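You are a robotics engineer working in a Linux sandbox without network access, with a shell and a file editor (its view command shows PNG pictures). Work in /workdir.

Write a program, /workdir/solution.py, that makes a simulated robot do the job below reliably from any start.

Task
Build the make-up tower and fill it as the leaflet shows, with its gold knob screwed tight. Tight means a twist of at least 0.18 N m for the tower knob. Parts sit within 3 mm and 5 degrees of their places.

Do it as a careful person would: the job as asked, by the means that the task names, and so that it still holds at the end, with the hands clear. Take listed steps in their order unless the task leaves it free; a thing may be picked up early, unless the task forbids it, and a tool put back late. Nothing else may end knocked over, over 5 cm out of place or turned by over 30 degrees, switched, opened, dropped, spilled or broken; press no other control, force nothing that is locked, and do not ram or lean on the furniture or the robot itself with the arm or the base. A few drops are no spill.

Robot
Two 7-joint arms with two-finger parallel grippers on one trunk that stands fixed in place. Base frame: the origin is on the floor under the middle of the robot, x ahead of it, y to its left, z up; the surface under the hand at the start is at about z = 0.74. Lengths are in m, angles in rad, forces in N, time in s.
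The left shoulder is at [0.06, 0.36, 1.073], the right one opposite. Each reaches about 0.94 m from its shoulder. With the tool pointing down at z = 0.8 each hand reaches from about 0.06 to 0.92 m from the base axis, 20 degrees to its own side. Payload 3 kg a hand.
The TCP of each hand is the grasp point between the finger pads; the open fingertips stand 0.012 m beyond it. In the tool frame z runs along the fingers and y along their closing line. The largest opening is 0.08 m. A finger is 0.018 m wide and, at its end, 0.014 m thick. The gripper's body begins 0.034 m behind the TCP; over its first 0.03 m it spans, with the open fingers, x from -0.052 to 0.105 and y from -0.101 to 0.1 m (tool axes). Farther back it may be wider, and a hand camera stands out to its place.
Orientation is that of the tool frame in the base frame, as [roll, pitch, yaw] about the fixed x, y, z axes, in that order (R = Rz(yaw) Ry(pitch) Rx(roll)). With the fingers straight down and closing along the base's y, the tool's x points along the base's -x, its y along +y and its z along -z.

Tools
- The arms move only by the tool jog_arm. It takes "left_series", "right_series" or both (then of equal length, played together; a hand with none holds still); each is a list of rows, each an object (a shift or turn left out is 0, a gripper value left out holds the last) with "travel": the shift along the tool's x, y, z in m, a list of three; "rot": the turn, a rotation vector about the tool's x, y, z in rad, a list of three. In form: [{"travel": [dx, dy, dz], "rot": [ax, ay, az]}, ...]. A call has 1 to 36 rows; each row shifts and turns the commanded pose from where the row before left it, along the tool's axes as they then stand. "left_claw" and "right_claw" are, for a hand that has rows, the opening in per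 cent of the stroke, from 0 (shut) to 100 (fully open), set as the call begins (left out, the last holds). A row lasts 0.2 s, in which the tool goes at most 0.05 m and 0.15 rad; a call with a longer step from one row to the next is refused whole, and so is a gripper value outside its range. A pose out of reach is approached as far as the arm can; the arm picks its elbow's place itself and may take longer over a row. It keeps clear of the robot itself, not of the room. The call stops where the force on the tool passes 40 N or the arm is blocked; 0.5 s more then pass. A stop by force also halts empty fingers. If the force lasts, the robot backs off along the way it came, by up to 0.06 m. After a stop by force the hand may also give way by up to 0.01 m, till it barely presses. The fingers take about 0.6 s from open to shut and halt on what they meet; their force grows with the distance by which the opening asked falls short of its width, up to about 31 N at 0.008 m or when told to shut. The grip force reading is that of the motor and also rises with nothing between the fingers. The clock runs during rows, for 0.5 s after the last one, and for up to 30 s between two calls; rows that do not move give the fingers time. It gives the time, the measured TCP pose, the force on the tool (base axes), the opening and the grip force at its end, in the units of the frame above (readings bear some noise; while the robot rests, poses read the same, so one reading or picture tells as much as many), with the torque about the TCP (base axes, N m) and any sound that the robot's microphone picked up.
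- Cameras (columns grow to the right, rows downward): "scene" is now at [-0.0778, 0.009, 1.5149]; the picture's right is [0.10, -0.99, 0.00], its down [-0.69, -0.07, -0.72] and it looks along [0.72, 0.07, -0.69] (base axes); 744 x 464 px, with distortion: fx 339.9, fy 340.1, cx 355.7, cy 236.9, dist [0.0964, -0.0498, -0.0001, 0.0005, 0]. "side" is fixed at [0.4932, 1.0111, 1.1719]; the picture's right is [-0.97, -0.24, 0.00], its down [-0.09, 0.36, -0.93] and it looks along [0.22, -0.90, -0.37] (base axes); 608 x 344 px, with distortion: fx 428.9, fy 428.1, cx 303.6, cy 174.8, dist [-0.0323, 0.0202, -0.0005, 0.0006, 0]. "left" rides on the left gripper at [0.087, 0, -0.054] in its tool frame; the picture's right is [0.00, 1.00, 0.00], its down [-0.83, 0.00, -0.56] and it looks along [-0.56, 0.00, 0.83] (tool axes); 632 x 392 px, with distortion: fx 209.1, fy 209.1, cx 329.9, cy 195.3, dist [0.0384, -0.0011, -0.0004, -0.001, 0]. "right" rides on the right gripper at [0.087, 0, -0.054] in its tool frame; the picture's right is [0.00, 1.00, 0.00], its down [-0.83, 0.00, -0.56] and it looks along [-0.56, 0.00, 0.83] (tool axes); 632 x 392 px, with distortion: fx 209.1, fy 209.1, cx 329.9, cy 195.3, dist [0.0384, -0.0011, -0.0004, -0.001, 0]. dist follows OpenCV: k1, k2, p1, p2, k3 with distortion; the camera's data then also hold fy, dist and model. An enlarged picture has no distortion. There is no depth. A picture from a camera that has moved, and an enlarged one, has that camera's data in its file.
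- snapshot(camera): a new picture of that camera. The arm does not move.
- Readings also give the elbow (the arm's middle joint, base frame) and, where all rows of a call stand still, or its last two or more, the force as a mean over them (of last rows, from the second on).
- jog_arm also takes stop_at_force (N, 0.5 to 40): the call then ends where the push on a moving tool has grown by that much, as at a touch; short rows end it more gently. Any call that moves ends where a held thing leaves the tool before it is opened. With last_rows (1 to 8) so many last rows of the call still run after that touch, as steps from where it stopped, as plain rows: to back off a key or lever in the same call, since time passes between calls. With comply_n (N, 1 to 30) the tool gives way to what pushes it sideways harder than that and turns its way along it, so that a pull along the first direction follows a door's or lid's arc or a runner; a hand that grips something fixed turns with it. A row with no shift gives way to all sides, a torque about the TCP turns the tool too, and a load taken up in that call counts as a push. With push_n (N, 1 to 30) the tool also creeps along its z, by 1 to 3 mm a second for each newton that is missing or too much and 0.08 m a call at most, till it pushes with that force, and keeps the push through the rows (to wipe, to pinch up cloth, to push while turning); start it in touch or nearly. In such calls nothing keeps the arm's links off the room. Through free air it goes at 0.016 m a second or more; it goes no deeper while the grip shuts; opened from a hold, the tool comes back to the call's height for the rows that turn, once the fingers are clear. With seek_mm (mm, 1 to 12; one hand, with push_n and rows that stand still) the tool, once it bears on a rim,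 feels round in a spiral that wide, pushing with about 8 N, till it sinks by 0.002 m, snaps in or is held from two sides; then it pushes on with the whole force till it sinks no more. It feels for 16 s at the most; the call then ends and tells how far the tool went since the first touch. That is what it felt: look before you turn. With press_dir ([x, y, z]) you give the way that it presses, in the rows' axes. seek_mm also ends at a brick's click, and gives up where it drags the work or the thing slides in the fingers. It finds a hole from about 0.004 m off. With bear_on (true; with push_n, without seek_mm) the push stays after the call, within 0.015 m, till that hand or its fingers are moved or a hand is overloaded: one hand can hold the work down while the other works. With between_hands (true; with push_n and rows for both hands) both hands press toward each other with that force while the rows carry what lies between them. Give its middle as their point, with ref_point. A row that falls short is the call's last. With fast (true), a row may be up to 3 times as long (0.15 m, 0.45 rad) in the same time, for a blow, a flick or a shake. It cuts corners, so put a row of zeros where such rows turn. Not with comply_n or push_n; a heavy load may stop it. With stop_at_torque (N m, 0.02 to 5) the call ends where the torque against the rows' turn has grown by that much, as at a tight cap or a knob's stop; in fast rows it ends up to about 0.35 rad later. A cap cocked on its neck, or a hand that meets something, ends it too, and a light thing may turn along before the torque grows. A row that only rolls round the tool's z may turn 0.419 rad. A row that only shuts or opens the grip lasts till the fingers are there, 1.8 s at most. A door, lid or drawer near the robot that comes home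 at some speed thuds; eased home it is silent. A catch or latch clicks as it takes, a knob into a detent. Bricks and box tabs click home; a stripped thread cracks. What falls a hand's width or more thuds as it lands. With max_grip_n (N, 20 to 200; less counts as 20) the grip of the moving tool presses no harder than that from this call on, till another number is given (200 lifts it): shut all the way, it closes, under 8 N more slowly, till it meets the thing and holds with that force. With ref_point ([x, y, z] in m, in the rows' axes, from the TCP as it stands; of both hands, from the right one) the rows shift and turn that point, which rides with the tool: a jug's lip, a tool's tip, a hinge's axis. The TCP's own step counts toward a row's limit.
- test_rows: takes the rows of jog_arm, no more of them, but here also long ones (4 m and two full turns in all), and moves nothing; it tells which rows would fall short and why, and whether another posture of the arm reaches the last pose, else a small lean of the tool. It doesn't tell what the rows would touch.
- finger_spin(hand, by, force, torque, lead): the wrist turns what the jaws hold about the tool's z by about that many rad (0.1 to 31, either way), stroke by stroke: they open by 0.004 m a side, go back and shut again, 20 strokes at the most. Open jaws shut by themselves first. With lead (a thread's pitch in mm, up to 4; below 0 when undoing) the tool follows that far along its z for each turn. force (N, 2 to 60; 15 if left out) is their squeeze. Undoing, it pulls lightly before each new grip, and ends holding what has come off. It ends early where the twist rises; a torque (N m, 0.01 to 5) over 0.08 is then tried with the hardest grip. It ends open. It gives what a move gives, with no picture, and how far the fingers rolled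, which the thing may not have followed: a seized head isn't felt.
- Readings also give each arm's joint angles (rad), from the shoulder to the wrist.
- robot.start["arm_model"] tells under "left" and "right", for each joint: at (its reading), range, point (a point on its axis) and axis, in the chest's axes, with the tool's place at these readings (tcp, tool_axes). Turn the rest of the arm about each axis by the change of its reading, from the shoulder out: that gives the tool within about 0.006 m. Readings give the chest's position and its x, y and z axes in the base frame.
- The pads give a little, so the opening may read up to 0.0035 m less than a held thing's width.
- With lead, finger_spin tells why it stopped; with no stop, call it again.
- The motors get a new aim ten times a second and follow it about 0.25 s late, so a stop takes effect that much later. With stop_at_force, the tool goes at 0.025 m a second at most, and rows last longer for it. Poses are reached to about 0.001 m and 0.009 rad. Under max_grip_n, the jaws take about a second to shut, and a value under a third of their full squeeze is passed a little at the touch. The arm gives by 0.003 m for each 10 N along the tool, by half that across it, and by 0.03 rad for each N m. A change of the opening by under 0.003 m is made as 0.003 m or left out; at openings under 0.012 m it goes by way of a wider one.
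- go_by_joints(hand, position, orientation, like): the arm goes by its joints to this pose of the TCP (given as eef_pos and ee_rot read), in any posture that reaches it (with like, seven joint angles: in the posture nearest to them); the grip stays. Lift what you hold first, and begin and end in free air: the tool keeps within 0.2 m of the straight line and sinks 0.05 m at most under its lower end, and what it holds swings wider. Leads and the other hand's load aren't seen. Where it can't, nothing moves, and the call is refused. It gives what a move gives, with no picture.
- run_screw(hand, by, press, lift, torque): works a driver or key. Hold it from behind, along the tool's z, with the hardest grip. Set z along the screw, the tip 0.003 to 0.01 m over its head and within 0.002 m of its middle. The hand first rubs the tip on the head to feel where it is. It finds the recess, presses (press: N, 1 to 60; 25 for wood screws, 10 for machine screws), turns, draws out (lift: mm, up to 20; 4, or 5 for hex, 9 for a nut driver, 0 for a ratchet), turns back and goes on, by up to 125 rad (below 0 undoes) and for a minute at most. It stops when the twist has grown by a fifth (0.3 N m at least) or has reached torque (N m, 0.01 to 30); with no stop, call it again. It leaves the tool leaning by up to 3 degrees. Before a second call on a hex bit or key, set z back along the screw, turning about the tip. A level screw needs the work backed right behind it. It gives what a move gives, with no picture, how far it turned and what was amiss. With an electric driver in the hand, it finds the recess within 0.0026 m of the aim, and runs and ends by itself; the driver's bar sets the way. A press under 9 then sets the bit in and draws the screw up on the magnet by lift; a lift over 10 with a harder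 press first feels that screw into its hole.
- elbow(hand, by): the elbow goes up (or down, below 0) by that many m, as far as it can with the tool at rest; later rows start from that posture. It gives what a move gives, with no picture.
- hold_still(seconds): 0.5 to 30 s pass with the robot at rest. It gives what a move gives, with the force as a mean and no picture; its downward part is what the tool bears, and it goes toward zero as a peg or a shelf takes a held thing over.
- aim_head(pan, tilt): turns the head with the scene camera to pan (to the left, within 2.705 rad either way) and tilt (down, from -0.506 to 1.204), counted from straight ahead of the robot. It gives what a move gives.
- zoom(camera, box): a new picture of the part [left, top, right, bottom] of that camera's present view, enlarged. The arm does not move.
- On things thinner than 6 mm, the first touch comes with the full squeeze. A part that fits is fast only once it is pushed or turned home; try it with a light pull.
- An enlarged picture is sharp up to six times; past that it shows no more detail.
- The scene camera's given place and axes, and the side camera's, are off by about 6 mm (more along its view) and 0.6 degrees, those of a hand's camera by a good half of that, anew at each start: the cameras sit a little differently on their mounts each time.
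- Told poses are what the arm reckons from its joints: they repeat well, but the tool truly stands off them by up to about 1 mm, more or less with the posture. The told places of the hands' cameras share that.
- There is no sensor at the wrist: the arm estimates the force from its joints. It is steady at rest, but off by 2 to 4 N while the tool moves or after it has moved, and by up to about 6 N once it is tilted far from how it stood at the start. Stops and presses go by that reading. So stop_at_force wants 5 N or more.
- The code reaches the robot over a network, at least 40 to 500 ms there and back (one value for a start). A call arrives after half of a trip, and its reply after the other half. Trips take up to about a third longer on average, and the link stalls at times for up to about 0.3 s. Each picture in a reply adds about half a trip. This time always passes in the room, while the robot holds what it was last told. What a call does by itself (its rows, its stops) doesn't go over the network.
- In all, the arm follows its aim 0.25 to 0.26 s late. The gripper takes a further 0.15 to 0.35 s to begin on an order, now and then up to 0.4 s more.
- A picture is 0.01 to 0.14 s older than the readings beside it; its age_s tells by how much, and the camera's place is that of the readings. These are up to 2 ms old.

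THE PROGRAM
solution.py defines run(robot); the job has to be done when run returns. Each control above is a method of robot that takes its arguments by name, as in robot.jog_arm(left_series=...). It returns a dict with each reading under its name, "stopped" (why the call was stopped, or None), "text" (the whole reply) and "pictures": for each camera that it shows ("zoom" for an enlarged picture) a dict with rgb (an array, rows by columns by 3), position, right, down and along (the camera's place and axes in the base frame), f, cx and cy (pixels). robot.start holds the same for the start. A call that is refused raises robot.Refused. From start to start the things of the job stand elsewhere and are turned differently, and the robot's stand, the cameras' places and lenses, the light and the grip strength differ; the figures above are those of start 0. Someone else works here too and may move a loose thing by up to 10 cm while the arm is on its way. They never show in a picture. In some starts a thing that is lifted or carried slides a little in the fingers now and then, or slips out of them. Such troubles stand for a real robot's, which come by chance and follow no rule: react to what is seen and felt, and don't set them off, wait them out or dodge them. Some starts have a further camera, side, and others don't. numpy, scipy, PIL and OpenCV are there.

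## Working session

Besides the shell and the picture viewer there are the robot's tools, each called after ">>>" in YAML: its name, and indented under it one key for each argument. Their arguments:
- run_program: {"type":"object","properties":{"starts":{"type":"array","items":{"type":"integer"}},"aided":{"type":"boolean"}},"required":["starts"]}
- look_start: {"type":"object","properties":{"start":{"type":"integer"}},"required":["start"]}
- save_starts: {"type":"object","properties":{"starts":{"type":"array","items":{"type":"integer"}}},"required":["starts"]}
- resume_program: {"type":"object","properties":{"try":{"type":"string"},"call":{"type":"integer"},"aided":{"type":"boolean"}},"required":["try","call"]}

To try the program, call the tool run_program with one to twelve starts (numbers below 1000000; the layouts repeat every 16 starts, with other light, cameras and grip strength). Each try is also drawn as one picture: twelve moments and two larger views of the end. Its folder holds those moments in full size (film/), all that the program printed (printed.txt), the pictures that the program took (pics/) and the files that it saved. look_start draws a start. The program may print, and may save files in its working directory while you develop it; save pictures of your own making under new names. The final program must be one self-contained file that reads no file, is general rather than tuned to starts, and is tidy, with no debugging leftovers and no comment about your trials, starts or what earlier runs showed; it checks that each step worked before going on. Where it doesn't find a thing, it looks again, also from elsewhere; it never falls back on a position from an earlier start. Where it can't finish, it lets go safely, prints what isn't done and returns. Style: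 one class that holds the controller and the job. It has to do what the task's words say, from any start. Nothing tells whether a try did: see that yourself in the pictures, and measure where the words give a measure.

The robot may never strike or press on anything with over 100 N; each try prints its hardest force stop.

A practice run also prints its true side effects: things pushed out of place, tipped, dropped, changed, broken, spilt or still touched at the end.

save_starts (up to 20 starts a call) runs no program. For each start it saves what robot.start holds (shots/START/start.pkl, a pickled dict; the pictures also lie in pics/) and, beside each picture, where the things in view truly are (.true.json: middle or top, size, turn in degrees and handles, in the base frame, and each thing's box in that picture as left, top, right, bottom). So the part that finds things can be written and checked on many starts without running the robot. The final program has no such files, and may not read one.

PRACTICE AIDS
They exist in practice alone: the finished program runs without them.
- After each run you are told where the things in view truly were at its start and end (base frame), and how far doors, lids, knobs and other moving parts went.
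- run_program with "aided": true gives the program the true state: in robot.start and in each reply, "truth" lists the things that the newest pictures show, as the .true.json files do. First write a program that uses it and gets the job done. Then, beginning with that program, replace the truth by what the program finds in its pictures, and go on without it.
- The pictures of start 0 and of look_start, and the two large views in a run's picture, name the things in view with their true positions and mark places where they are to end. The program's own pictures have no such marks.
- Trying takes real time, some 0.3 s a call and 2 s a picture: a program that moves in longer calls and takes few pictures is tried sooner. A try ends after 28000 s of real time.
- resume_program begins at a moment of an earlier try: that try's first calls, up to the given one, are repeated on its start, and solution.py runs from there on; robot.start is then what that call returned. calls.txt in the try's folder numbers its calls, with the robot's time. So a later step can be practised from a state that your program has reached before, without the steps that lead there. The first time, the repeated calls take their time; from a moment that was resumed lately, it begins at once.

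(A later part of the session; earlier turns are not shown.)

>>> run_program:
  starts: [0]
  aided: true

```text
start 0: the program ran to its end; ended at 11 s after 19 calls; force stops 0; side effects: none; picture: runs/003_start0/film.png
truly, at the start (base frame, m): tower base middle [0.778, 0.111, 0.757], turned -89.0 degrees; cream pot middle [0.895, 0.514, 0.76], turned 74.0 degrees; divider middle [0.633, 0.514, 0.771], turned -2.0 degrees; cream pot middle [0.612, 0.227, 0.76], turned -6.0 degrees; divider middle [0.632, 0.479, 0.771], turned -2.0 degrees; cream pot middle [0.606, 0.093, 0.76], turned -17.0 degrees; divider middle [0.631, 0.444, 0.771], turned -2.0 degrees; cream pot middle [0.71, 0.329, 0.76], turned -41.0 degrees; divider middle [0.629, 0.409, 0.771], turned -2.0 degrees; tower column middle [0.656, -0.261, 0.784], turned -144.0 degrees; large tier middle [0.855, 0.354, 0.791], turned -90.0 degrees; small tier middle [0.935, -0.248, 0.755], turned -4.0 degrees; serum bottle middle [0.835, -0.312, 0.767], turned -13.0 degrees; black lipstick middle [0.696, -0.347, 0.774], turned -21.0 degrees; serum bottle middle [0.682, -0.106, 0.767], turned 134.0 degrees; black lipstick middle [0.661, -0.045, 0.774], turned 106.0 degrees
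truly, at the end (base frame, m): tower base middle [0.778, 0.111, 0.757], turned -89.0 degrees; cream pot middle [0.895, 0.514, 0.76], turned 74.0 degrees; divider middle [0.633, 0.514, 0.771], turned -2.0 degrees; cream pot middle [0.612, 0.227, 0.76], turned -6.0 degrees; divider middle [0.632, 0.479, 0.771], turned -2.0 degrees; cream pot middle [0.606, 0.093, 0.76], turned -17.0 degrees; divider middle [0.631, 0.444, 0.771], turned -2.0 degrees; cream pot middle [0.71, 0.329, 0.76], turned -41.0 degrees; divider middle [0.629, 0.409, 0.771], turned -2.0 degrees; tower column middle [0.656, -0.261, 0.784], turned -144.0 degrees; large tier middle [0.855, 0.354, 0.791], turned -90.0 degrees; small tier middle [0.935, -0.248, 0.755], turned -4.0 degrees; serum bottle middle [0.835, -0.312, 0.767], turned -13.0 degrees; black lipstick middle [0.696, -0.347, 0.774], turned -21.0 degrees; serum bottle middle [0.682, -0.106, 0.767], turned 134.0 degrees; black lipstick middle [0.661, -0.045, 0.774], turned 106.0 degrees
'right_ee_rot', 'right_force', 'right_mean force', 'right_moment', 'right_finger_gap', 'right_gripper_force', 'right_joint angles', 'right_elbow', 'chest position', 'chest axes', 'head pan, tilt', 'truth', 'pictures']
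0.7544629573822021 time: 7.5
left_eef_pos: [0.7594, 0.3309, 0.9198]
left_ee_rot: [-3.133, 0.3, -3.14]
left_force: [2.5, -0.7, 0.8]
left_moment: [0.08, 0.19, 0.15]
left_finger_gap: 0.08
left_gripper_force: 0.0
left_joint angles: [0.106, 0.515, -0.068, 1.852, 0.058, 0.476, 0.005]
left_elbow: [0.286, 0.3409, 1.3079]
right_eef_pos: [0.553, -0.2443, 1.067]
right_ee_rot: [3.14, 0.0, 3.14]
right_force: [0.1, -0.3, 0.7]
right_moment: [-0.17, 0.1, -0.1]
right_finger_gap: 0.08
right_gripper_force: 0.0
right_joint angles: [0.129, -0.119, 0.099, 2.217, 0.016, 1.042, 0.222]
right_elbow: [0.1028, -0.3461, 1.396]
chest position: [0.0003, -0.0002, 1.0729]
chest axes: [[1.0, 0.0002, -0.0001], [-0.0002, 1.0, 0.0], [0.0001, 0.0, 1.0]]
head pan, tilt: [0.103, 0.763] [] ['stopped', 'text', 'time', 'left_eef_pos', 'left_ee_rot', 'left_force', 'left_moment', 'left_finger_gap', 'left_gripper_force', 'left_joint angles', 'left_elbow', 'right_eef_pos', 'right_ee_rot', 'right_force', 'right_moment', 'right_finger_gap', 'right_gripper_force', 'right_joint angles', 'right_elbow', 'chest position', 'chest axes', 'head pan, tilt', 'truth', 'pictures']
2.240765333175659 time: 10.3
left_eef_pos: [0.7598, 0.3302, 0.9201]
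left_ee_rot: [3.142, 0.298, 3.14]
left_force: [-0.3, -1.5, 2.1]
left_moment: [0.08, -0.04, 0.11]
left_finger_gap: 0.08
left_gripper_force: 0.0
left_joint angles: [0.115, 0.515, -0.075, 1.85, 0.047, 0.48, 0.016]
left_elbow: [0.2858, 0.3399, 1.3079]
right_eef_pos: [0.8405, -0.2497, 0.8604]
right_ee_rot: [-3.142, 0.601, -3.14]
right_force: [-0.9, 0.3, -0.1]
right_moment: [-0.07, 0.03, -0.01]
right_finger_gap: 0.08
right_gripper_force: 0.0
right_joint angles: [0.473, 0.887, -0.342, 1.574, 0.56, 0.15, -0.202]
right_elbow: [0.3339, -0.2499, 1.2122]
chest position: [0.0002, -0.0002, 1.0729]
chest axes: [[1.0, 0.0001, 0.0], [-0.0001, 1.0, 0.0], [0.0, 0.0, 1.0]]
head pan, tilt: [0.103, 0.763] [] ['stopped', 'text', 'time', 'left_eef_pos', 'left_ee_rot', 'left_force', 'left_moment', 'left_finger_gap', 'left_gripper_force', 'left_joint angles', 'left_elbow', 'right_eef_pos', 'right_ee_rot', 'right_force', 'right_moment', 'right_finger_gap', 'right_gripper_force', 'right_joint angles', 'right_elbow', 'chest position', 'chest axes', 'head pan, tilt', 'truth', 'pictures']
```

```bash
cd /workdir; d=$(ls -d runs/* | tail -1); ls $d/pics; cat $d/printed.txt | cut -c1-1500; cat $d/calls.txt
```

```text
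000_left.json
000_left.png
000_right.json
000_right.png
000_scene.json
000_scene.png
000_side.json
000_side.png
010_left.json
010_left.png
011_zoom.json
011_zoom.png
012_zoom.json
012_zoom.png
013_zoom.json
013_zoom.png
017_zoom.json
017_zoom.png
019_right.json
019_right.png
020_zoom.json
020_zoom.png
(0.78, 0.11, 0.78) 0 0 {'stopped': None, 'text': 'every row is in reach', 'every row is in reach': '', 'truth': [{'name': 'tower base', 'centre': [0.778, 0.111, 0.757], 'size': [0.22, 0.22, 0.034], 'yaw': -89.0, 'tilt': 0, 'foot_top_z': [0.74, 0.774]}, {'name': 'cream pot', 'centre': [0.895, 0.514, 0.76], 'size': [0.043, 0.043, 0.04], 'yaw': 74.0, 'tilt': 0, 'foot_top_z': [0.74, 0.78]}, {'name': 'divider', 'centre': [0.633, 0.514, 0.771], 'size': [0.07, 0.004, 0.046], 'yaw': -2.0, 'tilt': 0, 'foot_top_z': [0.748, 0.794]}, {'name': 'cream pot', 'centre': [0.612, 0.227, 0.76], 'size': [0.043, 0.043, 0.04], 'yaw': -6.0, 'tilt': 0, 'foot_top_z': [0.74, 0.78]}, {'name': 'divider', 'centre': [0.632, 0.479, 0.771], 'size': [0.07, 0.004, 0.046], 'yaw': -2.0, 'tilt': 0, 'foot_top_z': [0.748, 0.794]}, {'name': 'cream pot', 'centre': [0.606, 0.093, 0.76], 'size': [0.043, 0.043, 0.04], 'yaw': -17.0, 'tilt': 0, 'foot_top_z': [0.74, 0.78]}, {'name': 'divider', 'centre': [0.631, 0.444, 0.771], 'size': [0.07, 0.004, 0.046], 'yaw': -2.0, 'tilt': 0, 'foot_top_z': [0.748, 0.794]}, {'name': 'cream pot', 'centre': [0.71, 0.329, 0.76], 'size': [0.043, 0.043, 0.04], 'yaw': -41.0, 'tilt': 0, 'foot_top_z': [0.74, 0.78]}, {'name': 'divider', 'centre': [0.629, 0.409, 0.771], 'size': [0.07, 0.004, 0.046], 'yaw': -2.0, 'tilt': 0, 'foot_top_z': [0.748, 0.794]}, {'name': 'tower column', 'centre': [0.656, -0.261, 0.784], 'size': [0.032, 0.032, 0.088], 'yaw': -144.0, 'tilt': 0, 'foot_top_z': [0.74, 0.828]},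 
(0.82, 0.0, 0.78) 0 0 {'stopped': None, 'text': 'left hand would fall short: row 11 (row 11: the arm is stretched; short by 0.043 m and 0.0 rad; no clear posture reaches the last pose from here)', 'left hand would fall short': 'row 11 (row 11: the arm is stretched; short by 0.043 m and 0.0 rad; no clear posture reaches the last pose from here)', 'truth': [{'name': 'tower base', 'centre': [0.778, 0.111, 0.757], 'size': [0.22, 0.22, 0.034], 'yaw': -89.0, 'tilt': 0, 'foot_top_z': [0.74, 0.774]}, {'name': 'cream pot', 'centre': [0.895, 0.514, 0.76], 'size': [0.043, 0.043, 0.04], 'yaw': 74.0, 'tilt': 0, 'foot_top_z': [0.74, 0.78]}, {'name': 'divider', 'centre': [0.633, 0.514, 0.771], 'size': [0.07, 0.004, 0.046], 'yaw': -2.0, 'tilt': 0, 'foot_top_z': [0.748, 0.794]}, {'name': 'cream pot', 'centre': [0.612, 0.227, 0.76], 'size': [0.043, 0.043, 0.04], 'yaw': -6.0, 'tilt': 0, 'foot_top_z': [0.74, 0.78]}, {'name': 'divider', 'centre': [0.632, 0.479, 0.771], 'size': [0.07, 0.004, 0.046], 'yaw': -2.0, 'tilt': 0, 'foot_top_z': [0.748, 0.794]}, {'name': 'cream pot', 'centre': [0.606, 0.093, 0.76], 'size': [0.043, 0.043, 0.04], 'yaw': -17.0, 'tilt': 0, 'foot_top_z': [0.74, 0.78]}, {'name': 'divider', 'centre': [0.631, 0.444, 0.771], 'size': [0.07, 0.004, 0.046], 'yaw': -2.0, 'tilt': 0, 'foot_top_z': [0.748, 0.794]}, {'name': 'cream pot', 'centre': [0.71, 0.329, 0.76], 'size': [0.043, 0.043, 0.04], 'yaw': -41.0, 'tilt': 0, 'foot_top_z': [0.74, 0.78]}, {'name': 'divider', 'centre': [0.629, 0
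(0.86, 0.36, 0.78) 0 0 {'stopped': None, 'text': 'every row is in reach', 'every row is in reach': '', 'truth': [{'name': 'tower base', 'centre': [0.778, 0.111, 0.757], 'size': [0.22, 0.22, 0.034], 'yaw': -89.0, 'tilt': 0, 'foot_top_z': [0.74, 0.774]}, {'name': 'cream pot', 'centre': [0.895, 0.514, 0.76], 'size': [0.043, 0.043, 0.04], 'yaw': 74.0, 'tilt': 0, 'foot_top_z': [0.74, 0.78]}, {'name': 'divider', 'centre': [0.633, 0.514, 0.771], 'size': [0.07, 0.004, 0.046], 'yaw': -2.0, 'tilt': 0, 'foot_top_z': [0.748, 0.794]}, {'name': 'cream pot', 'centre': [0.612, 0.227, 0.76], 'size': [0.043, 0.043, 0.04], 'yaw': -6.0, 'tilt': 0, 'foot_top_z': [0.74, 0.78]}, {'name': 'divider', 'centre': [0.632, 0.479, 0.771], 'size': [0.07, 0.004, 0.046], 'yaw': -2.0, 'tilt': 0, 'foot_top_z': [0.748, 0.794]}, {'name': 'cream pot', 'centre': [0.606, 0.093, 0.76], 'size': [0.043, 0.043, 0.04], 'yaw': -17.0, 'tilt': 0, 'foot_top_z': [0.74, 0.78]}, {'name': 'divider', 'centre': [0.631, 0.444, 0.771], 'size': [0.07, 0.004, 0.046], 'yaw': -2.0, 'tilt': 0, 'foot_top_z': [0.748, 0.794]}, {'name': 'cream pot', 'centre': [0.71, 0.329, 0.76], 'size': [0.043, 0.043, 0.04], 'yaw': -41.0, 'tilt': 0, 'foot_top_z': [0.74, 0.78]}, {'name': 'divider', 'centre': [0.629, 0.409, 0.771], 'size': [0.07, 0.004, 0.046], 'yaw': -2.0, 'tilt': 0, 'foot_top_z': [0.748, 0.794]}, {'name': 'tower column', 'centre': [0.656, -0.261, 0.784], 'size': [0.032, 0.032, 0.088], 'yaw': -144.0, 'tilt': 0, 'foot_top_z': [0.74, 0.828]}, 
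(0.88, 0.36, 0.78) 0 0 {'stopped': None, 'text': 'left hand would fall short: row 10 (row 10: the arm is stretched; short by 0.02 m and 0.0 rad; no clear posture reaches the last pose from here; it does with the tool turned by [0.0, -0.524, 0.0] rad about the base axes)', 'left hand would fall short': 'row 10 (row 10: the arm is stretched; short by 0.02 m and 0.0 rad; no clear posture reaches the last pose from here; it does with the tool turned by [0.0, -0.524, 0.0] rad about the base axes)', 'truth': [{'name': 'tower base', 'centre': [0.778, 0.111, 0.757], 'size': [0.22, 0.22, 0.034], 'yaw': -89.0, 'tilt': 0, 'foot_top_z': [0.74, 0.774]}, {'name': 'cream pot', 'centre': [0.895, 0.514, 0.76], 'size': [0.043, 0.043, 0.04], 'yaw': 74.0, 'tilt': 0, 'foot_top_z': [0.74, 0.78]}, {'name': 'divider', 'centre': [0.633, 0.514, 0.771], 'size': [0.07, 0.004, 0.046], 'yaw': -2.0, 'tilt': 0, 'foot_top_z': [0.748, 0.794]}, {'name': 'cream pot', 'centre': [0.612, 0.227, 0.76], 'size': [0.043, 0.043, 0.04], 'yaw': -6.0, 'tilt': 0, 'foot_top_z': [0.74, 0.78]}, {'name': 'divider', 'centre': [0.632, 0.479, 0.771], 'size': [0.07, 0.004, 0.046], 'yaw': -2.0, 'tilt': 0, 'foot_top_z': [0.748, 0.794]}, {'name': 'cream pot', 'centre': [0.606, 0.093, 0.76], 'size': [0.043, 0.043, 0.04], 'yaw': -17.0, 'tilt': 0, 'foot_top_z': [0.74, 0.78]}, {'name': 'divider', 'centre': [0.631, 0.444, 0.771], 'size': [0.07, 0.004, 0.046], 'yaw': -2.0, 'tilt': 0, 'foot_top_z': [0.748, 0.794]}, {'name': 'cream pot', 'ce
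(0.93, 0.36, 0.78) 0 0.5 {'stopped': None, 'text': 'every row is in reach', 'every row is in reach': '', 'truth': [{'name': 'tower base', 'centre': [0.778, 0.111, 0.757], 'size': [0.22, 0.22, 0.034], 'yaw': -89.0, 'tilt': 0, 'foot_top_z': [0.74, 0.774]}, {'name': 'cream pot', 'centre': [0.895, 0.514, 0.76], 'size': [0.043, 0.043, 0.04], 'yaw': 74.0, 'tilt': 0, 'foot_top_z': [0.74, 0.78]}, {'name': 'divider', 'centre': [0.633, 0.514, 0.771], 'size': [0.07, 0.004, 0.046], 'yaw': -2.0, 'tilt': 0, 'foot_top_z': [0.748, 0.794]}, {'name': 'cream pot', 'centre': [0.612, 0.227, 0.76], 'size': [0.043, 0.043, 0.04], 'yaw': -6.0, 'tilt': 0, 'foot_top_z': [0.74, 0.78]}, {'name': 'divider', 'centre': [0.632, 0.479, 0.771], 'size': [0.07, 0.004, 0.046], 'yaw': -2.0, 'tilt': 0, 'foot_top_z': [0.748, 0.794]}, {'name': 'cream pot', 'centre': [0.606, 0.093, 0.76], 'size': [0.043, 0.043, 0.04], 'yaw': -17.0, 'tilt': 0, 'foot_top_z': [0.74, 0.78]}, {'name': 'divider', 'centre': [0.631, 0.444, 0.771], 'size': [0.07, 0.004, 0.046], 'yaw': -2.0, 'tilt': 0, 'foot_top_z': [0.748, 0.794]}, {'name': 'cream pot', 'centre': [0.71, 0.329, 0.76], 'size': [0.043, 0.043, 0.04], 'yaw': -41.0, 'tilt': 0, 'foot_top_z': [0.74, 0.78]}, {'name': 'divider', 'centre': [0.629, 0.409, 0.771], 'size': [0.07, 0.004, 0.046], 'yaw': -2.0, 'tilt': 0, 'foot_top_z': [0.748, 0.794]}, {'name': 'tower column', 'centre': [0.656, -0.261, 0.784], 'size': [0.032, 0.032, 0.088], 'yaw': -144.0, 'tilt': 0, 'foot_top_z': [0.74, 0.828]}
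(0.95, 0.36, 0.78) 0 0.8 {'stopped': None, 'text': 'every row is in reach', 'every row is in reach': '', 'truth': [{'name': 'tower base', 'centre': [0.778, 0.111, 0.757], 'size': [0.22, 0.22, 0.034], 'yaw': -89.0, 'tilt': 0, 'foot_top_z': [0.74, 0.774]}, {'name': 'cream pot', 'centre': [0.895, 0.514, 0.76], 'size': [0.043, 0.043, 0.04], 'yaw': 74.0, 'tilt': 0, 'foot_top_z': [0.74, 0.78]}, {'name': 'divider', 'centre': [0.633, 0.514, 0.771], 'size': [0.07, 0.004, 0.046], 'yaw': -2.0, 'tilt': 0, 'foot_top_z': [0.748, 0.794]}, {'name': 'cream pot', 'centre': [0.612, 0.227, 0.76], 'size': [0.043, 0.043, 0.04], 'yaw': -6.0, 'tilt': 0, 'foot_top_z': [0.74, 0.78]}, {'name': 'divider', 'centre': [0.632, 0.479, 0.771], 'size': [0.07, 0.004, 0.046], 'yaw': -2.0, 'tilt': 0, 'foot_top_z': [0.748, 0.794]}, {'name': 'cream pot', 'centre': [0.606, 0.093, 0.76], 'size': [0.043, 0.043, 0.04], 'yaw': -17.0, 'tilt': 0, 'foot_top_z': [0.74, 0.78]}, {'name': 'divider', 'centre': [0.631, 0.444, 0.771], 'size': [0.07, 0.004, 0.046], 'yaw': -2.0, 'tilt': 0, 'foot_top_z': [0.748, 0.794]}, {'name': 'cream pot', 'centre': [0.71, 0.329, 0.76], 'size': [0.043, 0.043, 0.04], 'yaw': -41.0, 'tilt': 0, 'foot_top_z': [0.74, 0.78]}, {'name': 'divider', 'centre': [0.629, 0.409, 0.771], 'size': [0.07, 0.004, 0.046], 'yaw': -2.0, 'tilt': 0, 'foot_top_z': [0.748, 0.794]}, {'name': 'tower column', 'centre': [0.656, -0.261, 0.784], 'size': [0.032, 0.032, 0.088], 'yaw': -144.0, 'tilt': 0, 'foot_top_z': [0.74, 0.828]}
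(0.7, 0.0, 0.78) 0 0 {'stopped': None, 'text': 'every row is in reach', 'every row is in reach': '', 'truth': [{'name': 'tower base', 'centre': [0.778, 0.111, 0.757], 'size': [0.22, 0.22, 0.034], 'yaw': -89.0, 'tilt': 0, 'foot_top_z': [0.74, 0.774]}, {'name': 'cream pot', 'centre': [0.895, 0.514, 0.76], 'size': [0.043, 0.043, 0.04], 'yaw': 74.0, 'tilt': 0, 'foot_top_z': [0.74, 0.78]}, {'name': 'divider', 'centre': [0.633, 0.514, 0.771], 'size': [0.07, 0.004, 0.046], 'yaw': -2.0, 'tilt': 0, 'foot_top_z': [0.748, 0.794]}, {'name': 'cream pot', 'centre': [0.612, 0.227, 0.76], 'size': [0.043, 0.043, 0.04], 'yaw': -6.0, 'tilt': 0, 'foot_top_z': [0.74, 0.78]}, {'name': 'divider', 'centre': [0.632, 0.479, 0.771], 'size': [0.07, 0.004, 0.046], 'yaw': -2.0, 'tilt': 0, 'foot_top_z': [0.748, 0.794]}, {'name': 'cream pot', 'centre': [0.606, 0.093, 0.76], 'size': [0.043, 0.043, 0.04], 'yaw': -17.0, 'tilt': 0, 'foot_top_z': [0.74, 0.78]}, {'name': 'divider', 'centre': [0.631, 0.444, 0.771], 'size': [0.07, 0.004, 0.046], 'yaw': -2.0, 'tilt': 0, 'foot_top_z': [0.748, 0.794]}, {'name': 'cream pot', 'centre': [0.71, 0.329, 0.76], 'size': [0.043, 0.043, 0.04], 'yaw': -41.0, 'tilt': 0, 'foot_top_z': [0.74, 0.78]}, {'name': 'divider', 'centre': [0.629, 0.409, 0.771], 'size': [0.07, 0.004, 0.046], 'yaw': -2.0, 'tilt': 0, 'foot_top_z': [0.748, 0.794]}, {'name': 'tower column', 'centre': [0.656, -0.261, 0.784], 'size': [0.032, 0.032, 0.088], 'yaw': -144.0, 'tilt': 0, 'foot_top_z': [0.74, 0.828]}, {'
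(0.7, -0.1, 0.78) 0 0 {'stopped': None, 'text': 'every row is in reach', 'every row is in reach': '', 'truth': [{'name': 'tower base', 'centre': [0.778, 0.111, 0.757], 'size': [0.22, 0.22, 0.034], 'yaw': -89.0, 'tilt': 0, 'foot_top_z': [0.74, 0.774]}, {'name': 'cream pot', 'centre': [0.895, 0.514, 0.76], 'size': [0.043, 0.043, 0.04], 'yaw': 74.0, 'tilt': 0, 'foot_top_z': [0.74, 0.78]}, {'name': 'divider', 'centre': [0.633, 0.514, 0.771], 'size': [0.07, 0.004, 0.046], 'yaw': -2.0, 'tilt': 0, 'foot_top_z': [0.748, 0.794]}, {'name': 'cream pot', 'centre': [0.612, 0.227, 0.76], 'size': [0.043, 0.043, 0.04], 'yaw': -6.0, 'tilt': 0, 'foot_top_z': [0.74, 0.78]}, {'name': 'divider', 'centre': [0.632, 0.479, 0.771], 'size': [0.07, 0.004, 0.046], 'yaw': -2.0, 'tilt': 0, 'foot_top_z': [0.748, 0.794]}, {'name': 'cream pot', 'centre': [0.606, 0.093, 0.76], 'size': [0.043, 0.043, 0.04], 'yaw': -17.0, 'tilt': 0, 'foot_top_z': [0.74, 0.78]}, {'name': 'divider', 'centre': [0.631, 0.444, 0.771], 'size': [0.07, 0.004, 0.046], 'yaw': -2.0, 'tilt': 0, 'foot_top_z': [0.748, 0.794]}, {'name': 'cream pot', 'centre': [0.71, 0.329, 0.76], 'size': [0.043, 0.043, 0.04], 'yaw': -41.0, 'tilt': 0, 'foot_top_z': [0.74, 0.78]}, {'name': 'divider', 'centre': [0.629, 0.409, 0.771], 'size': [0.07, 0.004, 0.046], 'yaw': -2.0, 'tilt': 0, 'foot_top_z': [0.748, 0.794]}, {'name': 'tower column', 'centre': [0.656, -0.261, 0.784], 'size': [0.032, 0.032, 0.088], 'yaw': -144.0, 'tilt': 0, 'foot_top_z': [0.74, 0.828]}, {
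0.8092432022094727 time: 3.5
left_eef_pos: [0.7195, 0.1095, 0.9003]
left_ee_rot: [3.138, 0.297, 2.841]
left_force: [0.5, 1.5, 2.2]
left_moment: [-0.34, 0.08, -0.05]
left_finger_gap: 0.08
left_gripper_force: 0.0
left_joint angles: [0.248, 0.567, 0.122, 1.824, -0.18, 0.464, 0.19]
left_elbow: [0.2891, 0.2921, 1.2959]
right_eef_pos: [0.5527, -0.2447, 1.0674]
right_ee_rot: [3.14, 0.002, 3.138]
right_force: [0.5, 0.7, -0.1]
right_moment: [-0.05, 0.1, 0.05]
right_finger_gap: 0.08
right_gripper_force: 0.2
right_joint angles: [0.127, -0.119, 0.098, 2.217, 0.014, 1.042, 0.222]
right_elbow: [0.1028, -0.3461, 1.396]
left joints allow a turn about the tool's z of: [4.363, -2.618]
chest position: [-0.0001, -0.0001, 1.0729]
chest axes: [[1.0, -0.0001, 0.0003], [0.0001, 1.0, -0.0001], [-0.0003, 0.0001, 1.0]]
head pan, tilt: [0.103, 0.763] [] ['stopped', 'text', 'time', 'left_eef_pos', 'left_ee_rot', 'left_force', 'left_moment', 'left_finger_gap', 'left_gripper_force', 'left_joint angles', 'left_elbow', 'right_eef_pos', 'right_ee_rot', 'right_force', 'right_moment', 'right_finger_gap', 'right_gripper_force', 'right_joint angles', 'right_elbow', "left joints allow a turn about the tool's z of", 'chest position', 'chest axes', 'head pan, tilt', 'truth', 'pictures']
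0.614795446395874 taken ['left'] ['stopped', 'text', 'taken', 'truth', 'pictures']
{'position': array([0.6258, 0.1387, 0.9245]), 'right': array([0.2958, 0.9553, 0.0019]), 'down': array([ 0.5969, -0.1864,  0.7804]), 'along': array([ 0.7458, -0.2296, -0.6254]), 'f': 209.1, 'cx': 329.9, 'cy': 195.3, 'fy': 209.1, 'dist': array([ 0.0384, -0.0011, -0.0004, -0.001 ,  0.    ]), 'model': 'radial', 'age_s': 0.022, 'rgb': (392, 632, 3)}
0.48963475227355957 3.15 times; it has an f, cx and cy of its own ['zoom'] ['stopped', 'text', '3.15 times; it has an f, cx and cy of its own', 'truth', 'pictures']
{'position': array([0.6258, 0.139 , 0.9245]), 'right': array([0.2951, 0.9555, 0.0015]), 'down': array([ 0.5962, -0.1854,  0.7812]), 'along': array([ 0.7466, -0.2295, -0.6244]), 'f': 658.7, 'cx': 315.2, 'cy': 204.8, 'age_s': 0.045, 'rgb': (389, 632, 3)}
0.39513707160949707 1.02 times; it has an f, cx and cy of its own ['zoom'] ['stopped', 'text', '1.02 times; it has an f, cx and cy of its own', 'truth', 'pictures']
{'position': array([0.6258, 0.139 , 0.9246]), 'right': array([0.2949, 0.9555, 0.0014]), 'down': array([ 0.596 , -0.1851,  0.7814]), 'along': array([ 0.7469, -0.2296, -0.6241]), 'f': 214.2, 'cx': 320.9, 'cy': 193.7, 'age_s': 0.024, 'rgb': (389, 632, 3)}
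0.4411654472351074 1.96 times; it has an f, cx and cy of its own ['zoom'] ['stopped', 'text', '1.96 times; it has an f, cx and cy of its own', 'truth', 'pictures']
{'position': array([0.6258, 0.1391, 0.9246]), 'right': array([0.2945, 0.9556, 0.0013]), 'down': array([ 0.596 , -0.1848,  0.7815]), 'along': array([ 0.747 , -0.2293, -0.624 ]), 'f': 410.7, 'cx': 315.7, 'cy': 185.5, 'age_s': 0.037, 'rgb': (389, 632, 3)}
0.6457598209381104 time: 6.3
left_eef_pos: [0.7194, 0.1102, 0.8997]
left_ee_rot: [3.14, 0.3, 2.843]
left_force: [2.1, 0.8, 1.6]
left_mean force: [2.06, 0.98, 1.62]
left_moment: [-0.1, 0.21, -0.06]
left_finger_gap: 0.08
left_gripper_force: 0.1
left_joint angles: [0.246, 0.565, 0.122, 1.827, -0.18, 0.459, 0.19]
left_elbow: [0.2891, 0.2921, 1.2959]
right_eef_pos: [0.553, -0.2447, 1.0671]
right_ee_rot: [3.14, 0.0, 3.138]
right_force: [-0.2, 1.5, -0.7]
right_mean force: [-0.04, 1.38, -0.82]
right_moment: [-0.19, 0.0, -0.04]
right_finger_gap: 0.08
right_gripper_force: 0.0
right_joint angles: [0.127, -0.119, 0.098, 2.217, 0.014, 1.042, 0.222]
right_elbow: [0.1028, -0.3461, 1.396]
chest position: [0.0002, -0.0002, 1.0729]
chest axes: [[1.0, 0.0, 0.0], [0.0, 1.0, 0.0], [0.0, 0.0, 1.0]]
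head pan, tilt: [0.103, 0.763] [] ['stopped', 'text', 'time', 'left_eef_pos', 'left_ee_rot', 'left_force', 'left_mean force', 'left_moment', 'left_finger_gap', 'left_gripper_force', 'left_joint angles', 'left_elbow', 'right_eef_pos', 'right_ee_rot', 'right_force', 'right_mean force', 'right_moment', 'right_finger_gap', 'right_gripper_force', 'right_joint angles', 'right_elbow', 'chest position', 'chest axes', 'head pan, tilt', 'truth', 'pictures']
0.7544629573822021 time: 7.5
left_eef_pos: [0.7594, 0.3309, 0.9198]
left_ee_rot: [-3.133, 0.3, -3.14]
left_force: [2.5, -0.7, 0.8]
left_moment: [0.08, 0.19, 0.15]
left_finger_gap: 0.08
left_gripper_force: 0.0
left_joint angles: [0.106, 0.515, -0.068, 1.852, 0.058, 0.476, 0.005]
left_elbow: [0.286, 0.3409, 1.3079]
right_eef_pos: [0.553, -0.2443, 1.067]
right_ee_rot: [3.14, 0.0, 3.14]
right_force: [0.1, -0.3, 0.7]
right_moment: [-0.17, 0.1, -0.1]
right_finger_gap: 0.08
right_gripper_force: 0.0
right_joint angles: [0.129, -0.119, 0.099, 2.217, 0.016, 1.042, 0.222]
right_elbow: [0.1028, -0.3461, 1.396]
chest position: [0.0003, -0.0002, 1.0729]
chest axes: [[1.0, 0.0002, -0.0001], [-0.0002, 1.0, 0.0], [0.0001, 0.0, 1.0]]
head pan, tilt: [0.103, 0.763] [] ['stopped', 'text', 'time', 'left_eef_pos', 'left_ee_rot', 'left_force', 'left_moment', 'left_finger_gap', 'left_gripper_force', 'left_joint angles', 'left_elbow', 'right_eef_pos', 'right_ee_rot', 'right_force', 'right_moment', 'right_finger_gap', 'right_gripper_force', 'right_joint angles', 'right_elbow', 'chest position', 'chest axes', 'head pan, tilt', 'truth', 'pictures']
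2.240765333175659 time: 10.3
left_eef_pos: [0.7598, 0.3302, 0.9201]
left_ee_rot: [3.142, 0.298, 3.14]
left_force: [-0.3, -1.5, 2.1]
left_moment: [0.08, -0.04, 0.11]
left_finger_gap: 0.08
left_gripper_force: 0.0
left_joint angles: [0.115, 0.515, -0.075, 1.85, 0.047, 0.48, 0.016]
left_elbow: [0.2858, 0.3399, 1.3079]
right_eef_pos: [0.8405, -0.2497, 0.8604]
right_ee_rot: [-3.142, 0.601, -3.14]
right_force: [-0.9, 0.3, -0.1]
right_moment: [-0.07, 0.03, -0.01]
right_finger_gap: 0.08
right_gripper_force: 0.0
right_joint angles: [0.473, 0.887, -0.342, 1.574, 0.56, 0.15, -0.202]
right_elbow: [0.3339, -0.2499, 1.2122]
chest position: [0.0002, -0.0002, 1.0729]
chest axes: [[1.0, 0.0001, 0.0], [-0.0001, 1.0, 0.0], [0.0, 0.0, 1.0]]
head pan, tilt: [0.103, 0.763] [] ['stopped', 'text', 'time', 'left_eef_pos', 'left_ee_rot', 'left_force', 'left_moment', 'left_finger_gap', 'left_gripper_force', 'left_joint angles', 'left_elbow', 'right_eef_pos', 'right_ee_rot', 'right_force', 'right_moment', 'right_finger_gap', 'right_gripper_force', 'right_joint angles', 'right_elbow', 'chest position', 'chest axes', 'head pan, tilt', 'truth', 'pictures']
1 0.1 s test_rows
2 0.3 s test_rows
3 0.5 s test_rows
4 0.7 s test_rows
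5 0.9 s test_rows
6 1.1 s test_rows
7 1.2 s test_rows
8 1.4 s test_rows
9 3.5 s jog_arm
10 3.7 s snapshot
11 4.0 s zoom
12 4.2 s zoom
13 4.5 s zoom
14 6.3 s hold_still
15 7.5 s go_by_joints
16 7.7 s zoom
17 10.3 s go_by_joints
18 10.5 s snapshot
19 10.8 s zoom
```

```bash
cd /workdir; cat > /workdir/mont.py <<'EOF'
import sys
from PIL import Image, ImageDraw
def mont(files,out,cols=2,scale=1.0):
    ims=[Image.open(f).convert('RGB') for f in files]
    w=int(max(i.width for i in ims)*scale);h=int(max(i.height for i in ims)*scale)
    rows=(len(ims)+cols-1)//cols
    W=Image.new('RGB',(w*cols,h*rows))
    for k,im in enumerate(ims):
        im=im.resize((int(im.width*scale),int(im.height*scale)),Image.LANCZOS)
        ImageDraw.Draw(im).text((3,3),files[k].split('/')[-1],fill=(255,255,0))
        W.paste(im,((k%cols)*w,(k//cols)*h))
    W.save(out)
if __name__=='__main__':
    mont(sys.argv[4:],sys.argv[1],int(sys.argv[2]),float(sys.argv[3]))
EOF
d=runs/003_start0/pics; python3 mont.py /tmp/m.png 2 1 $d/010_left.png $d/011_zoom.png $d/017_zoom.png $d/019_right.png $d/020_zoom.png $d/013_zoom.png
```

```text
(no output)
```

View /tmp/m.png

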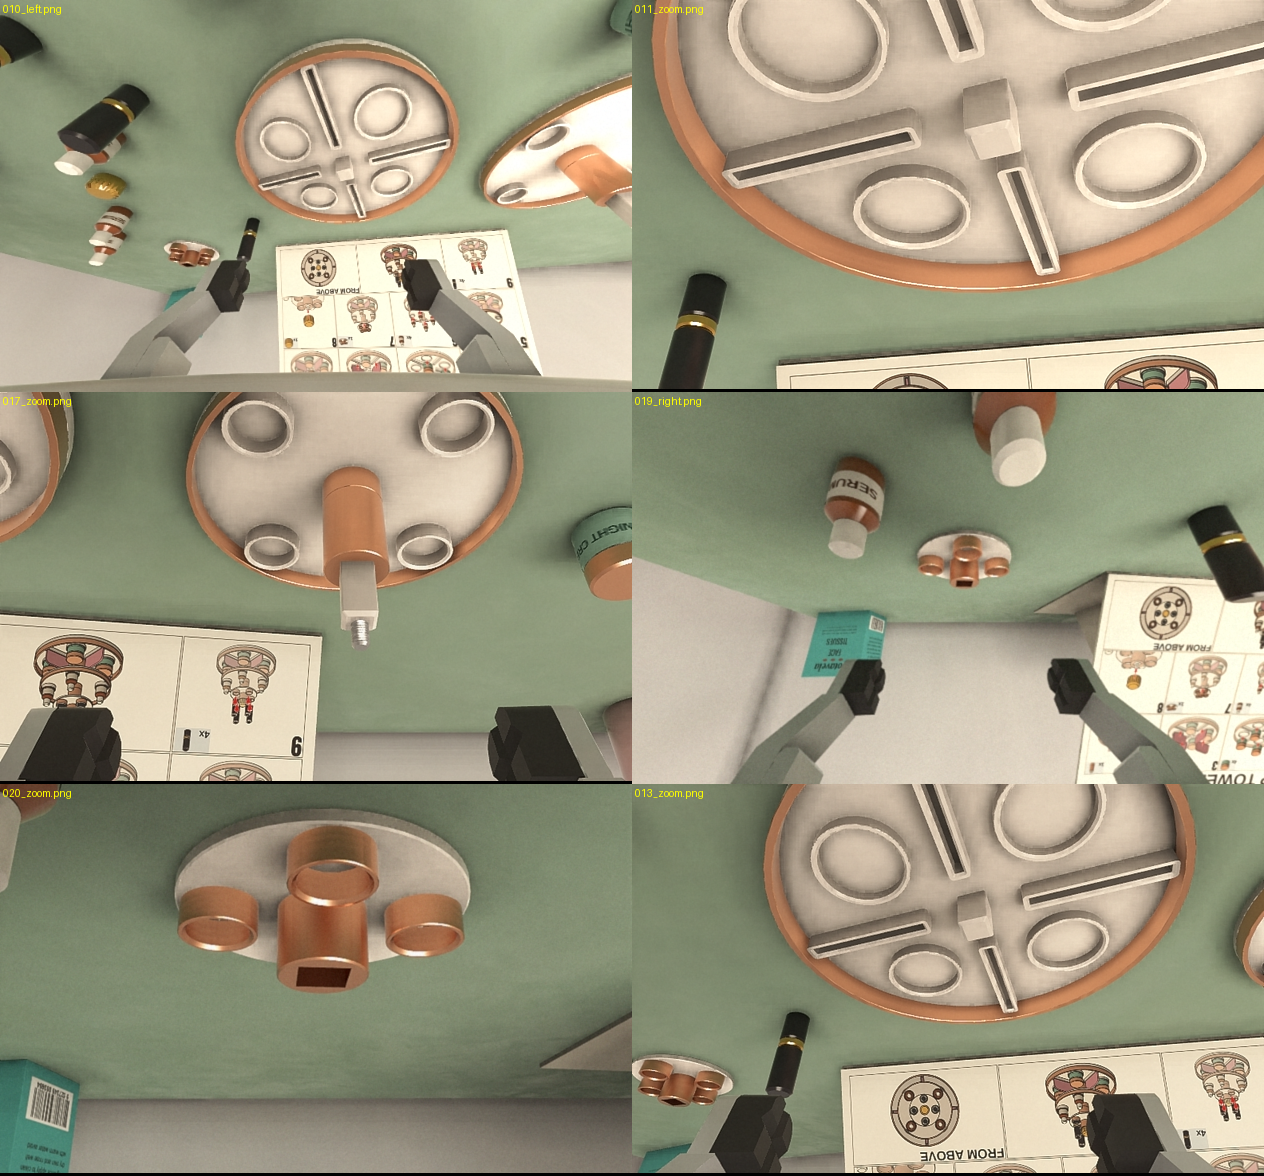

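```bash
mkdir -p /workdir/dev; cd /workdir; cat > dev/explib.py <<'EOF'
import numpy as np, time, pickle
from scipy.spatial.transform import Rotation as Rot
def pose(r,h):
    return np.array(r[h+'_eef_pos']), Rot.from_euler('xyz', r[h+'_ee_rot']).as_matrix()
D=np.diag([-1.,1,-1])
def ori(yaw,tilt=0.0):
    return Rot.from_euler('z',yaw).as_matrix()@Rot.from_euler('y',-tilt).as_matrix()@D
class X:
    def __init__(s,robot):
        s.robot=robot; s.r=robot.start; s.log=[]; s.n=0
        s.yt={}
        for h in ('left','right'):
            p,R=pose(s.r,h)
            s.yt[h]=(np.arctan2(-R[0,1],R[1,1]),0.0)
    def go(s,h,p1,yaw=None,tilt=None,step=0.04,**kw):
        p,R=pose(s.r,h); p1=np.array(p1,float)
        y0,t0=s.yt[h]
        yaw=y0 if yaw is None else yaw; tilt=t0 if tilt is None else tilt
        n=max(1,int(np.ceil(max(np.linalg.norm(p1-p)/step,np.hypot(yaw-y0,tilt-t0)/0.13))))
        rows=[]
        for i in range(1,n+1):
            Rn=ori(y0+(yaw-y0)*i/n,t0+(tilt-t0)*i/n)
            rows.append(dict(travel=(R.T@(p1-p)/n).tolist(),rot=Rot.from_matrix(R.T@Rn).as_rotvec().tolist())); R=Rn
        for k in range(0,n,36):
            s.r=s.robot.jog_arm(**{h+'_series':rows[k:k+36]},**kw)
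        s.yt[h]=(yaw,tilt)
        pe,Re=pose(s.r,h)
        print('go',h,np.round(p1,4),round(yaw,2),round(tilt,2),'err mm',np.round((pe-p1)*1e3,1),'rot',np.round(Rot.from_matrix(Re@R.T).as_rotvec(),3),'F',s.r[h+'_force'],'q',s.r[h+'_joint angles'],s.r['stopped'] or '')
    def claw(s,h,mm,**kw):
        s.r=s.robot.jog_arm(**{h+'_series':[{}],h+'_claw':mm/0.8},**kw)
        print('claw',h,mm,'gap',s.r[h+'_finger_gap'],'f',s.r[h+'_gripper_force'],s.r['stopped'] or '')
    def still(s,t=0.5):
        s.r=s.robot.hold_still(seconds=t)
    def zoom(s,cam,box,tag):
        r=s.robot.zoom(camera=cam,box=[float(b) for b in box])
        d=dict(r['pictures']['zoom']); d['tag']=tag; d['cam']=cam
        d['r']={k:v for k,v in s.r.items() if k not in('pictures','text')}
        s.log.append(d); return d
    def look(s,h,c,rad,tag,hgt=0.0):
        p,R=pose(s.r,h)
        a=np.linspace(0,6.283,24)
        P=np.array([[c[0]+rad*np.cos(t),c[1]+rad*np.sin(t),c[2]+z] for t in a for z in (0,hgt)])
        q=(P-p)@R-np.array([0.087,0,-0.054])
        C=np.array([[0,1,0],[-0.829,0,-0.559],[-0.559,0,0.829]])
        q=q@C.T; uv=q[:,:2]/q[:,2:]; r2=(uv**2).sum(1,keepdims=True)
        uv=uv*(1+0.0384*r2)*209.1+[329.9,195.3]
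        lo=np.clip(uv.min(0)-8,0,[632,392]); hi=np.clip(uv.max(0)+8,0,[632,392])
        return s.zoom(h,[lo[0],lo[1],hi[0],hi[1]],tag)
    def save(s,name='views.pkl'):
        pickle.dump(s.log,open(name,'wb'))
EOF
cat > dev/e1.py <<'EOF'
def run(robot):
    x=X(robot)
    x.go('left',[0.48,0.42,1.2],0,0); x.go('right',[0.48,-0.42,1.2],0,0)
    x.zoom('scene',[0,0,744,464],'scene'); x.zoom('left',[0,0,632,392],'homeL'); x.zoom('right',[0,0,632,392],'homeR')
    B=[0.778,0.111,0.74]
    x.go('left',[0.76,0.13,0.95],0,0)
    for yaw in (0,1.4,-1.5,-3.0):
        x.go('left',[0.778,0.111,0.86],yaw,0); x.still()
        x.look('left',B,0.112,'base',0.03)
        x.look('left',B,0.05,'base',0.03)
        for dx,dy in((1,0),(-1,0),(0,1),(0,-1)):
            x.look('left',[B[0]+0.06*dx,B[1]+0.06*dy,0.75],0.05,'base',0.015)
        x.zoom('left',[200,220,460,380],'fingers')
        x.zoom('side',[200,40,420,200],'hand')
    x.go('left',[0.78,0.3,0.93],-3.0,0)
    L=[0.855,0.354,0.74]
    for yaw in (-3.0,-1.5,0,1.5):
        x.go('left',[0.83,0.354,0.89],yaw,0); x.still()
        x.look('left',L,0.09,'large',0.02)
        x.look('left',L,0.02,'large',0.105)
        x.look('left',[L[0],L[1],0.80],0.012,'large',0.045)
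        x.look('left',[L[0]-0.044,L[1]-0.044,0.745],0.03,'large',0.02)
    for yaw in (1.5,0.5,-0.6,-1.6):
        x.go('left',[0.63,0.45,0.86],yaw,0); x.still()
        x.look('left',[0.631,0.46,0.74],0.085,'rack',0.055)
        x.look('left',[0.629,0.409,0.74],0.04,'rack',0.055)
    for yaw in (-1.6,0,1.5):
        x.go('left',[0.612,0.227,0.83],yaw,0); x.still()
        x.look('left',[0.612,0.227,0.74],0.025,'pot',0.04)
    x.go('left',[0.48,0.42,1.2],0,0)
    x.go('right',[0.656,-0.261,0.95],0,0)
    for yaw in (-1.5,0,1.5):
        x.go('right',[0.656,-0.261,0.86],yaw,0); x.still()
        x.look('right',[0.656,-0.261,0.74],0.02,'column',0.09)
        x.look('right',[0.656,-0.261,0.80],0.018,'column',0.03)
    for yaw in (1.5,0,-1.5):
        x.go('right',[0.696,-0.347,0.85],yaw,0); x.still()
        x.look('right',[0.696,-0.347,0.74],0.013,'lip',0.07)
    for yaw in (-1.5,0,1.5):
        x.go('right',[0.682,-0.106,0.84],yaw,0); x.still()
        x.look('right',[0.682,-0.106,0.74],0.016,'bottle',0.056)
        x.look('right',[0.74,-0.18,0.74],0.04,'knob',0.02)
    for yaw in (1.5,0,-1.5,-3):
        x.go('right',[0.735,-0.18,0.83],yaw,0); x.still()
        x.look('right',[0.74,-0.18,0.74],0.03,'knob',0.02)
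    S=[0.935,-0.248,0.74]
    for yaw,tilt,p in((-3.0,-0.5,[0.90,-0.248,0.85]),(-3.0,-0.2,[0.86,-0.248,0.85]),(-1.5,0,[0.84,-0.248,0.85]),(0,0.2,[0.87,-0.248,0.87]),(1.5,0,[0.84,-0.248,0.85])):
        x.go('right',p,yaw,tilt); x.still()
        x.look('right',S,0.052,'small',0.03)
    x.save()
EOF
cat dev/explib.py dev/e1.py > solution.py
```

```text
(no output)
```

>>> run_program:
  starts: [0]

```text
start 0: the program crashed; ended at 149 s after 144 calls; force stops 0; side effects: none; picture: runs/004_start0/film.png
truly, at the start (base frame, m): tower base middle [0.778, 0.111, 0.757], turned -89.0 degrees; cream pot middle [0.895, 0.514, 0.76], turned 74.0 degrees; divider middle [0.633, 0.514, 0.771], turned -2.0 degrees; cream pot middle [0.612, 0.227, 0.76], turned -6.0 degrees; divider middle [0.632, 0.479, 0.771], turned -2.0 degrees; cream pot middle [0.606, 0.093, 0.76], turned -17.0 degrees; divider middle [0.631, 0.444, 0.771], turned -2.0 degrees; cream pot middle [0.71, 0.329, 0.76], turned -41.0 degrees; divider middle [0.629, 0.409, 0.771], turned -2.0 degrees; tower column middle [0.656, -0.261, 0.784], turned -144.0 degrees; large tier middle [0.855, 0.354, 0.791], turned -90.0 degrees; small tier middle [0.935, -0.248, 0.755], turned -4.0 degrees; serum bottle middle [0.835, -0.312, 0.767], turned -13.0 degrees; black lipstick middle [0.696, -0.347, 0.774], turned -21.0 degrees; serum bottle middle [0.682, -0.106, 0.767], turned 134.0 degrees; black lipstick middle [0.661, -0.045, 0.774], turned 106.0 degrees
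truly, at the end (base frame, m): tower base middle [0.778, 0.111, 0.757], turned -89.0 degrees; cream pot middle [0.895, 0.514, 0.76], turned 74.0 degrees; divider middle [0.633, 0.514, 0.771], turned -2.0 degrees; cream pot middle [0.612, 0.227, 0.76], turned -6.0 degrees; divider middle [0.632, 0.479, 0.771], turned -2.0 degrees; cream pot middle [0.606, 0.093, 0.76], turned -17.0 degrees; divider middle [0.631, 0.444, 0.771], turned -2.0 degrees; cream pot middle [0.71, 0.329, 0.76], turned -41.0 degrees; divider middle [0.629, 0.409, 0.771], turned -2.0 degrees; tower column middle [0.656, -0.261, 0.784], turned -144.0 degrees; large tier middle [0.855, 0.354, 0.791], turned -90.0 degrees; small tier middle [0.935, -0.248, 0.755], turned -4.0 degrees; serum bottle middle [0.835, -0.312, 0.767], turned -13.0 degrees; black lipstick middle [0.696, -0.347, 0.774], turned -21.0 degrees; serum bottle middle [0.682, -0.106, 0.767], turned 134.0 degrees; black lipstick middle [0.661, -0.045, 0.774], turned 106.0 degrees
 mm [ 0.7  0.9 -0.3] rot [0.003 0.005 0.004] F [0.7, 0.5, 0.4] q [-0.178, 0.496, 0.353, 2.004, -0.255, 0.689, -1.169] 
go right [ 0.696 -0.347  0.85 ] 1.5 0 err mm [-0.5  0.  -0.5] rot [ 0.003 -0.002  0.003] F [0.6, 0.8, -0.1] q [-0.276, 0.583, 0.312, 1.881, -0.255, 0.714, -1.321] 
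go right [ 0.696 -0.347  0.85 ] 0 0 err mm [-0.1  0.  -0.1] rot [ 0.001  0.002 -0.004] F [1.4, 0.3, -0.6] q [-0.009, 0.559, 0.031, 1.881, -0.024, 0.703, 0.038] 
go right [ 0.696 -0.347  0.85 ] -1.5 0 err mm [-0.1 -0.4  0.4] rot [ 0.    -0.002  0.002] F [-0.9, 1.1, 0.1] q [0.253, 0.574, -0.248, 1.88, 0.206, 0.71, 1.386] 
go right [ 0.682 -0.106  0.84 ] -1.5 0 err mm [ 0.2 -0.2 -1.3] rot [-0.003  0.001  0.   ] F [0.6, 0.0, 0.0] q [0.56, 0.682, -0.194, 1.712, 0.173, 0.764, 1.785] 
go right [ 0.682 -0.106  0.84 ] 0 0 err mm [-0.3 -0.3  0.3] rot [ 0.004 -0.002  0.004] F [-1.6, 0.2, -1.3] q [0.307, 0.668, 0.089, 1.721, -0.077, 0.754, 0.431] 
go right [ 0.682 -0.106  0.84 ] 1.5 0 err mm [-0.3  0.2  0.8] rot [-0.004 -0.001  0.007] F [-0.2, -0.2, 0.0] q [0.07, 0.705, 0.36, 1.709, -0.333, 0.789, -0.918] 
go right [ 0.735 -0.18   0.83 ] 1.5 0 err mm [-0.1 -0.7 -0.1] rot [0.    0.002 0.001] F [-1.0, 1.6, -0.6] q [-0.019, 0.796, 0.333, 1.571, -0.323, 0.833, -1.059] 
go right [ 0.735 -0.18   0.83 ] 0 0 err mm [ 0.   1.2 -0.8] rot [ 0.006  0.002 -0.006] F [0.1, 0.1, -1.2] q [0.213, 0.763, 0.056, 1.58, -0.047, 0.799, 0.293] 
go right [ 0.735 -0.18   0.83 ] -1.5 0 err mm [ 0.3 -0.6  0.8] rot [-0.002  0.001 -0.001] F [0.0, 0.4, -0.5] q [0.45, 0.777, -0.227, 1.574, 0.218, 0.819, 1.639] 
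go right [ 0.735 -0.18   0.83 ] -3 0 err mm [-0.9 -0.2 -0.5] rot [-0.001 -0.003  0.598] F [-1.1, 1.4, -0.1] q [1.157, 1.545, -1.468, 1.494, 1.538, 1.466, 2.066] 
Traceback (most recent call last):
  File "solution.py", line 98, in run
    x.go('right',p,yaw,tilt); x.still()
    ~~~~^^^^^^^^^^^^^^^^^^^^
  File "solution.py", line 25, in go
    s.r=s.robot.jog_arm(**{h+'_series':rows[k:k+36]},**kw)
        ~~~~~~~~~~~~~~~^^^^^^^^^^^^^^^^^^^^^^^^^^^^^^^^^^^
Refused: row 1 steps farther than a row can; nothing moved
```

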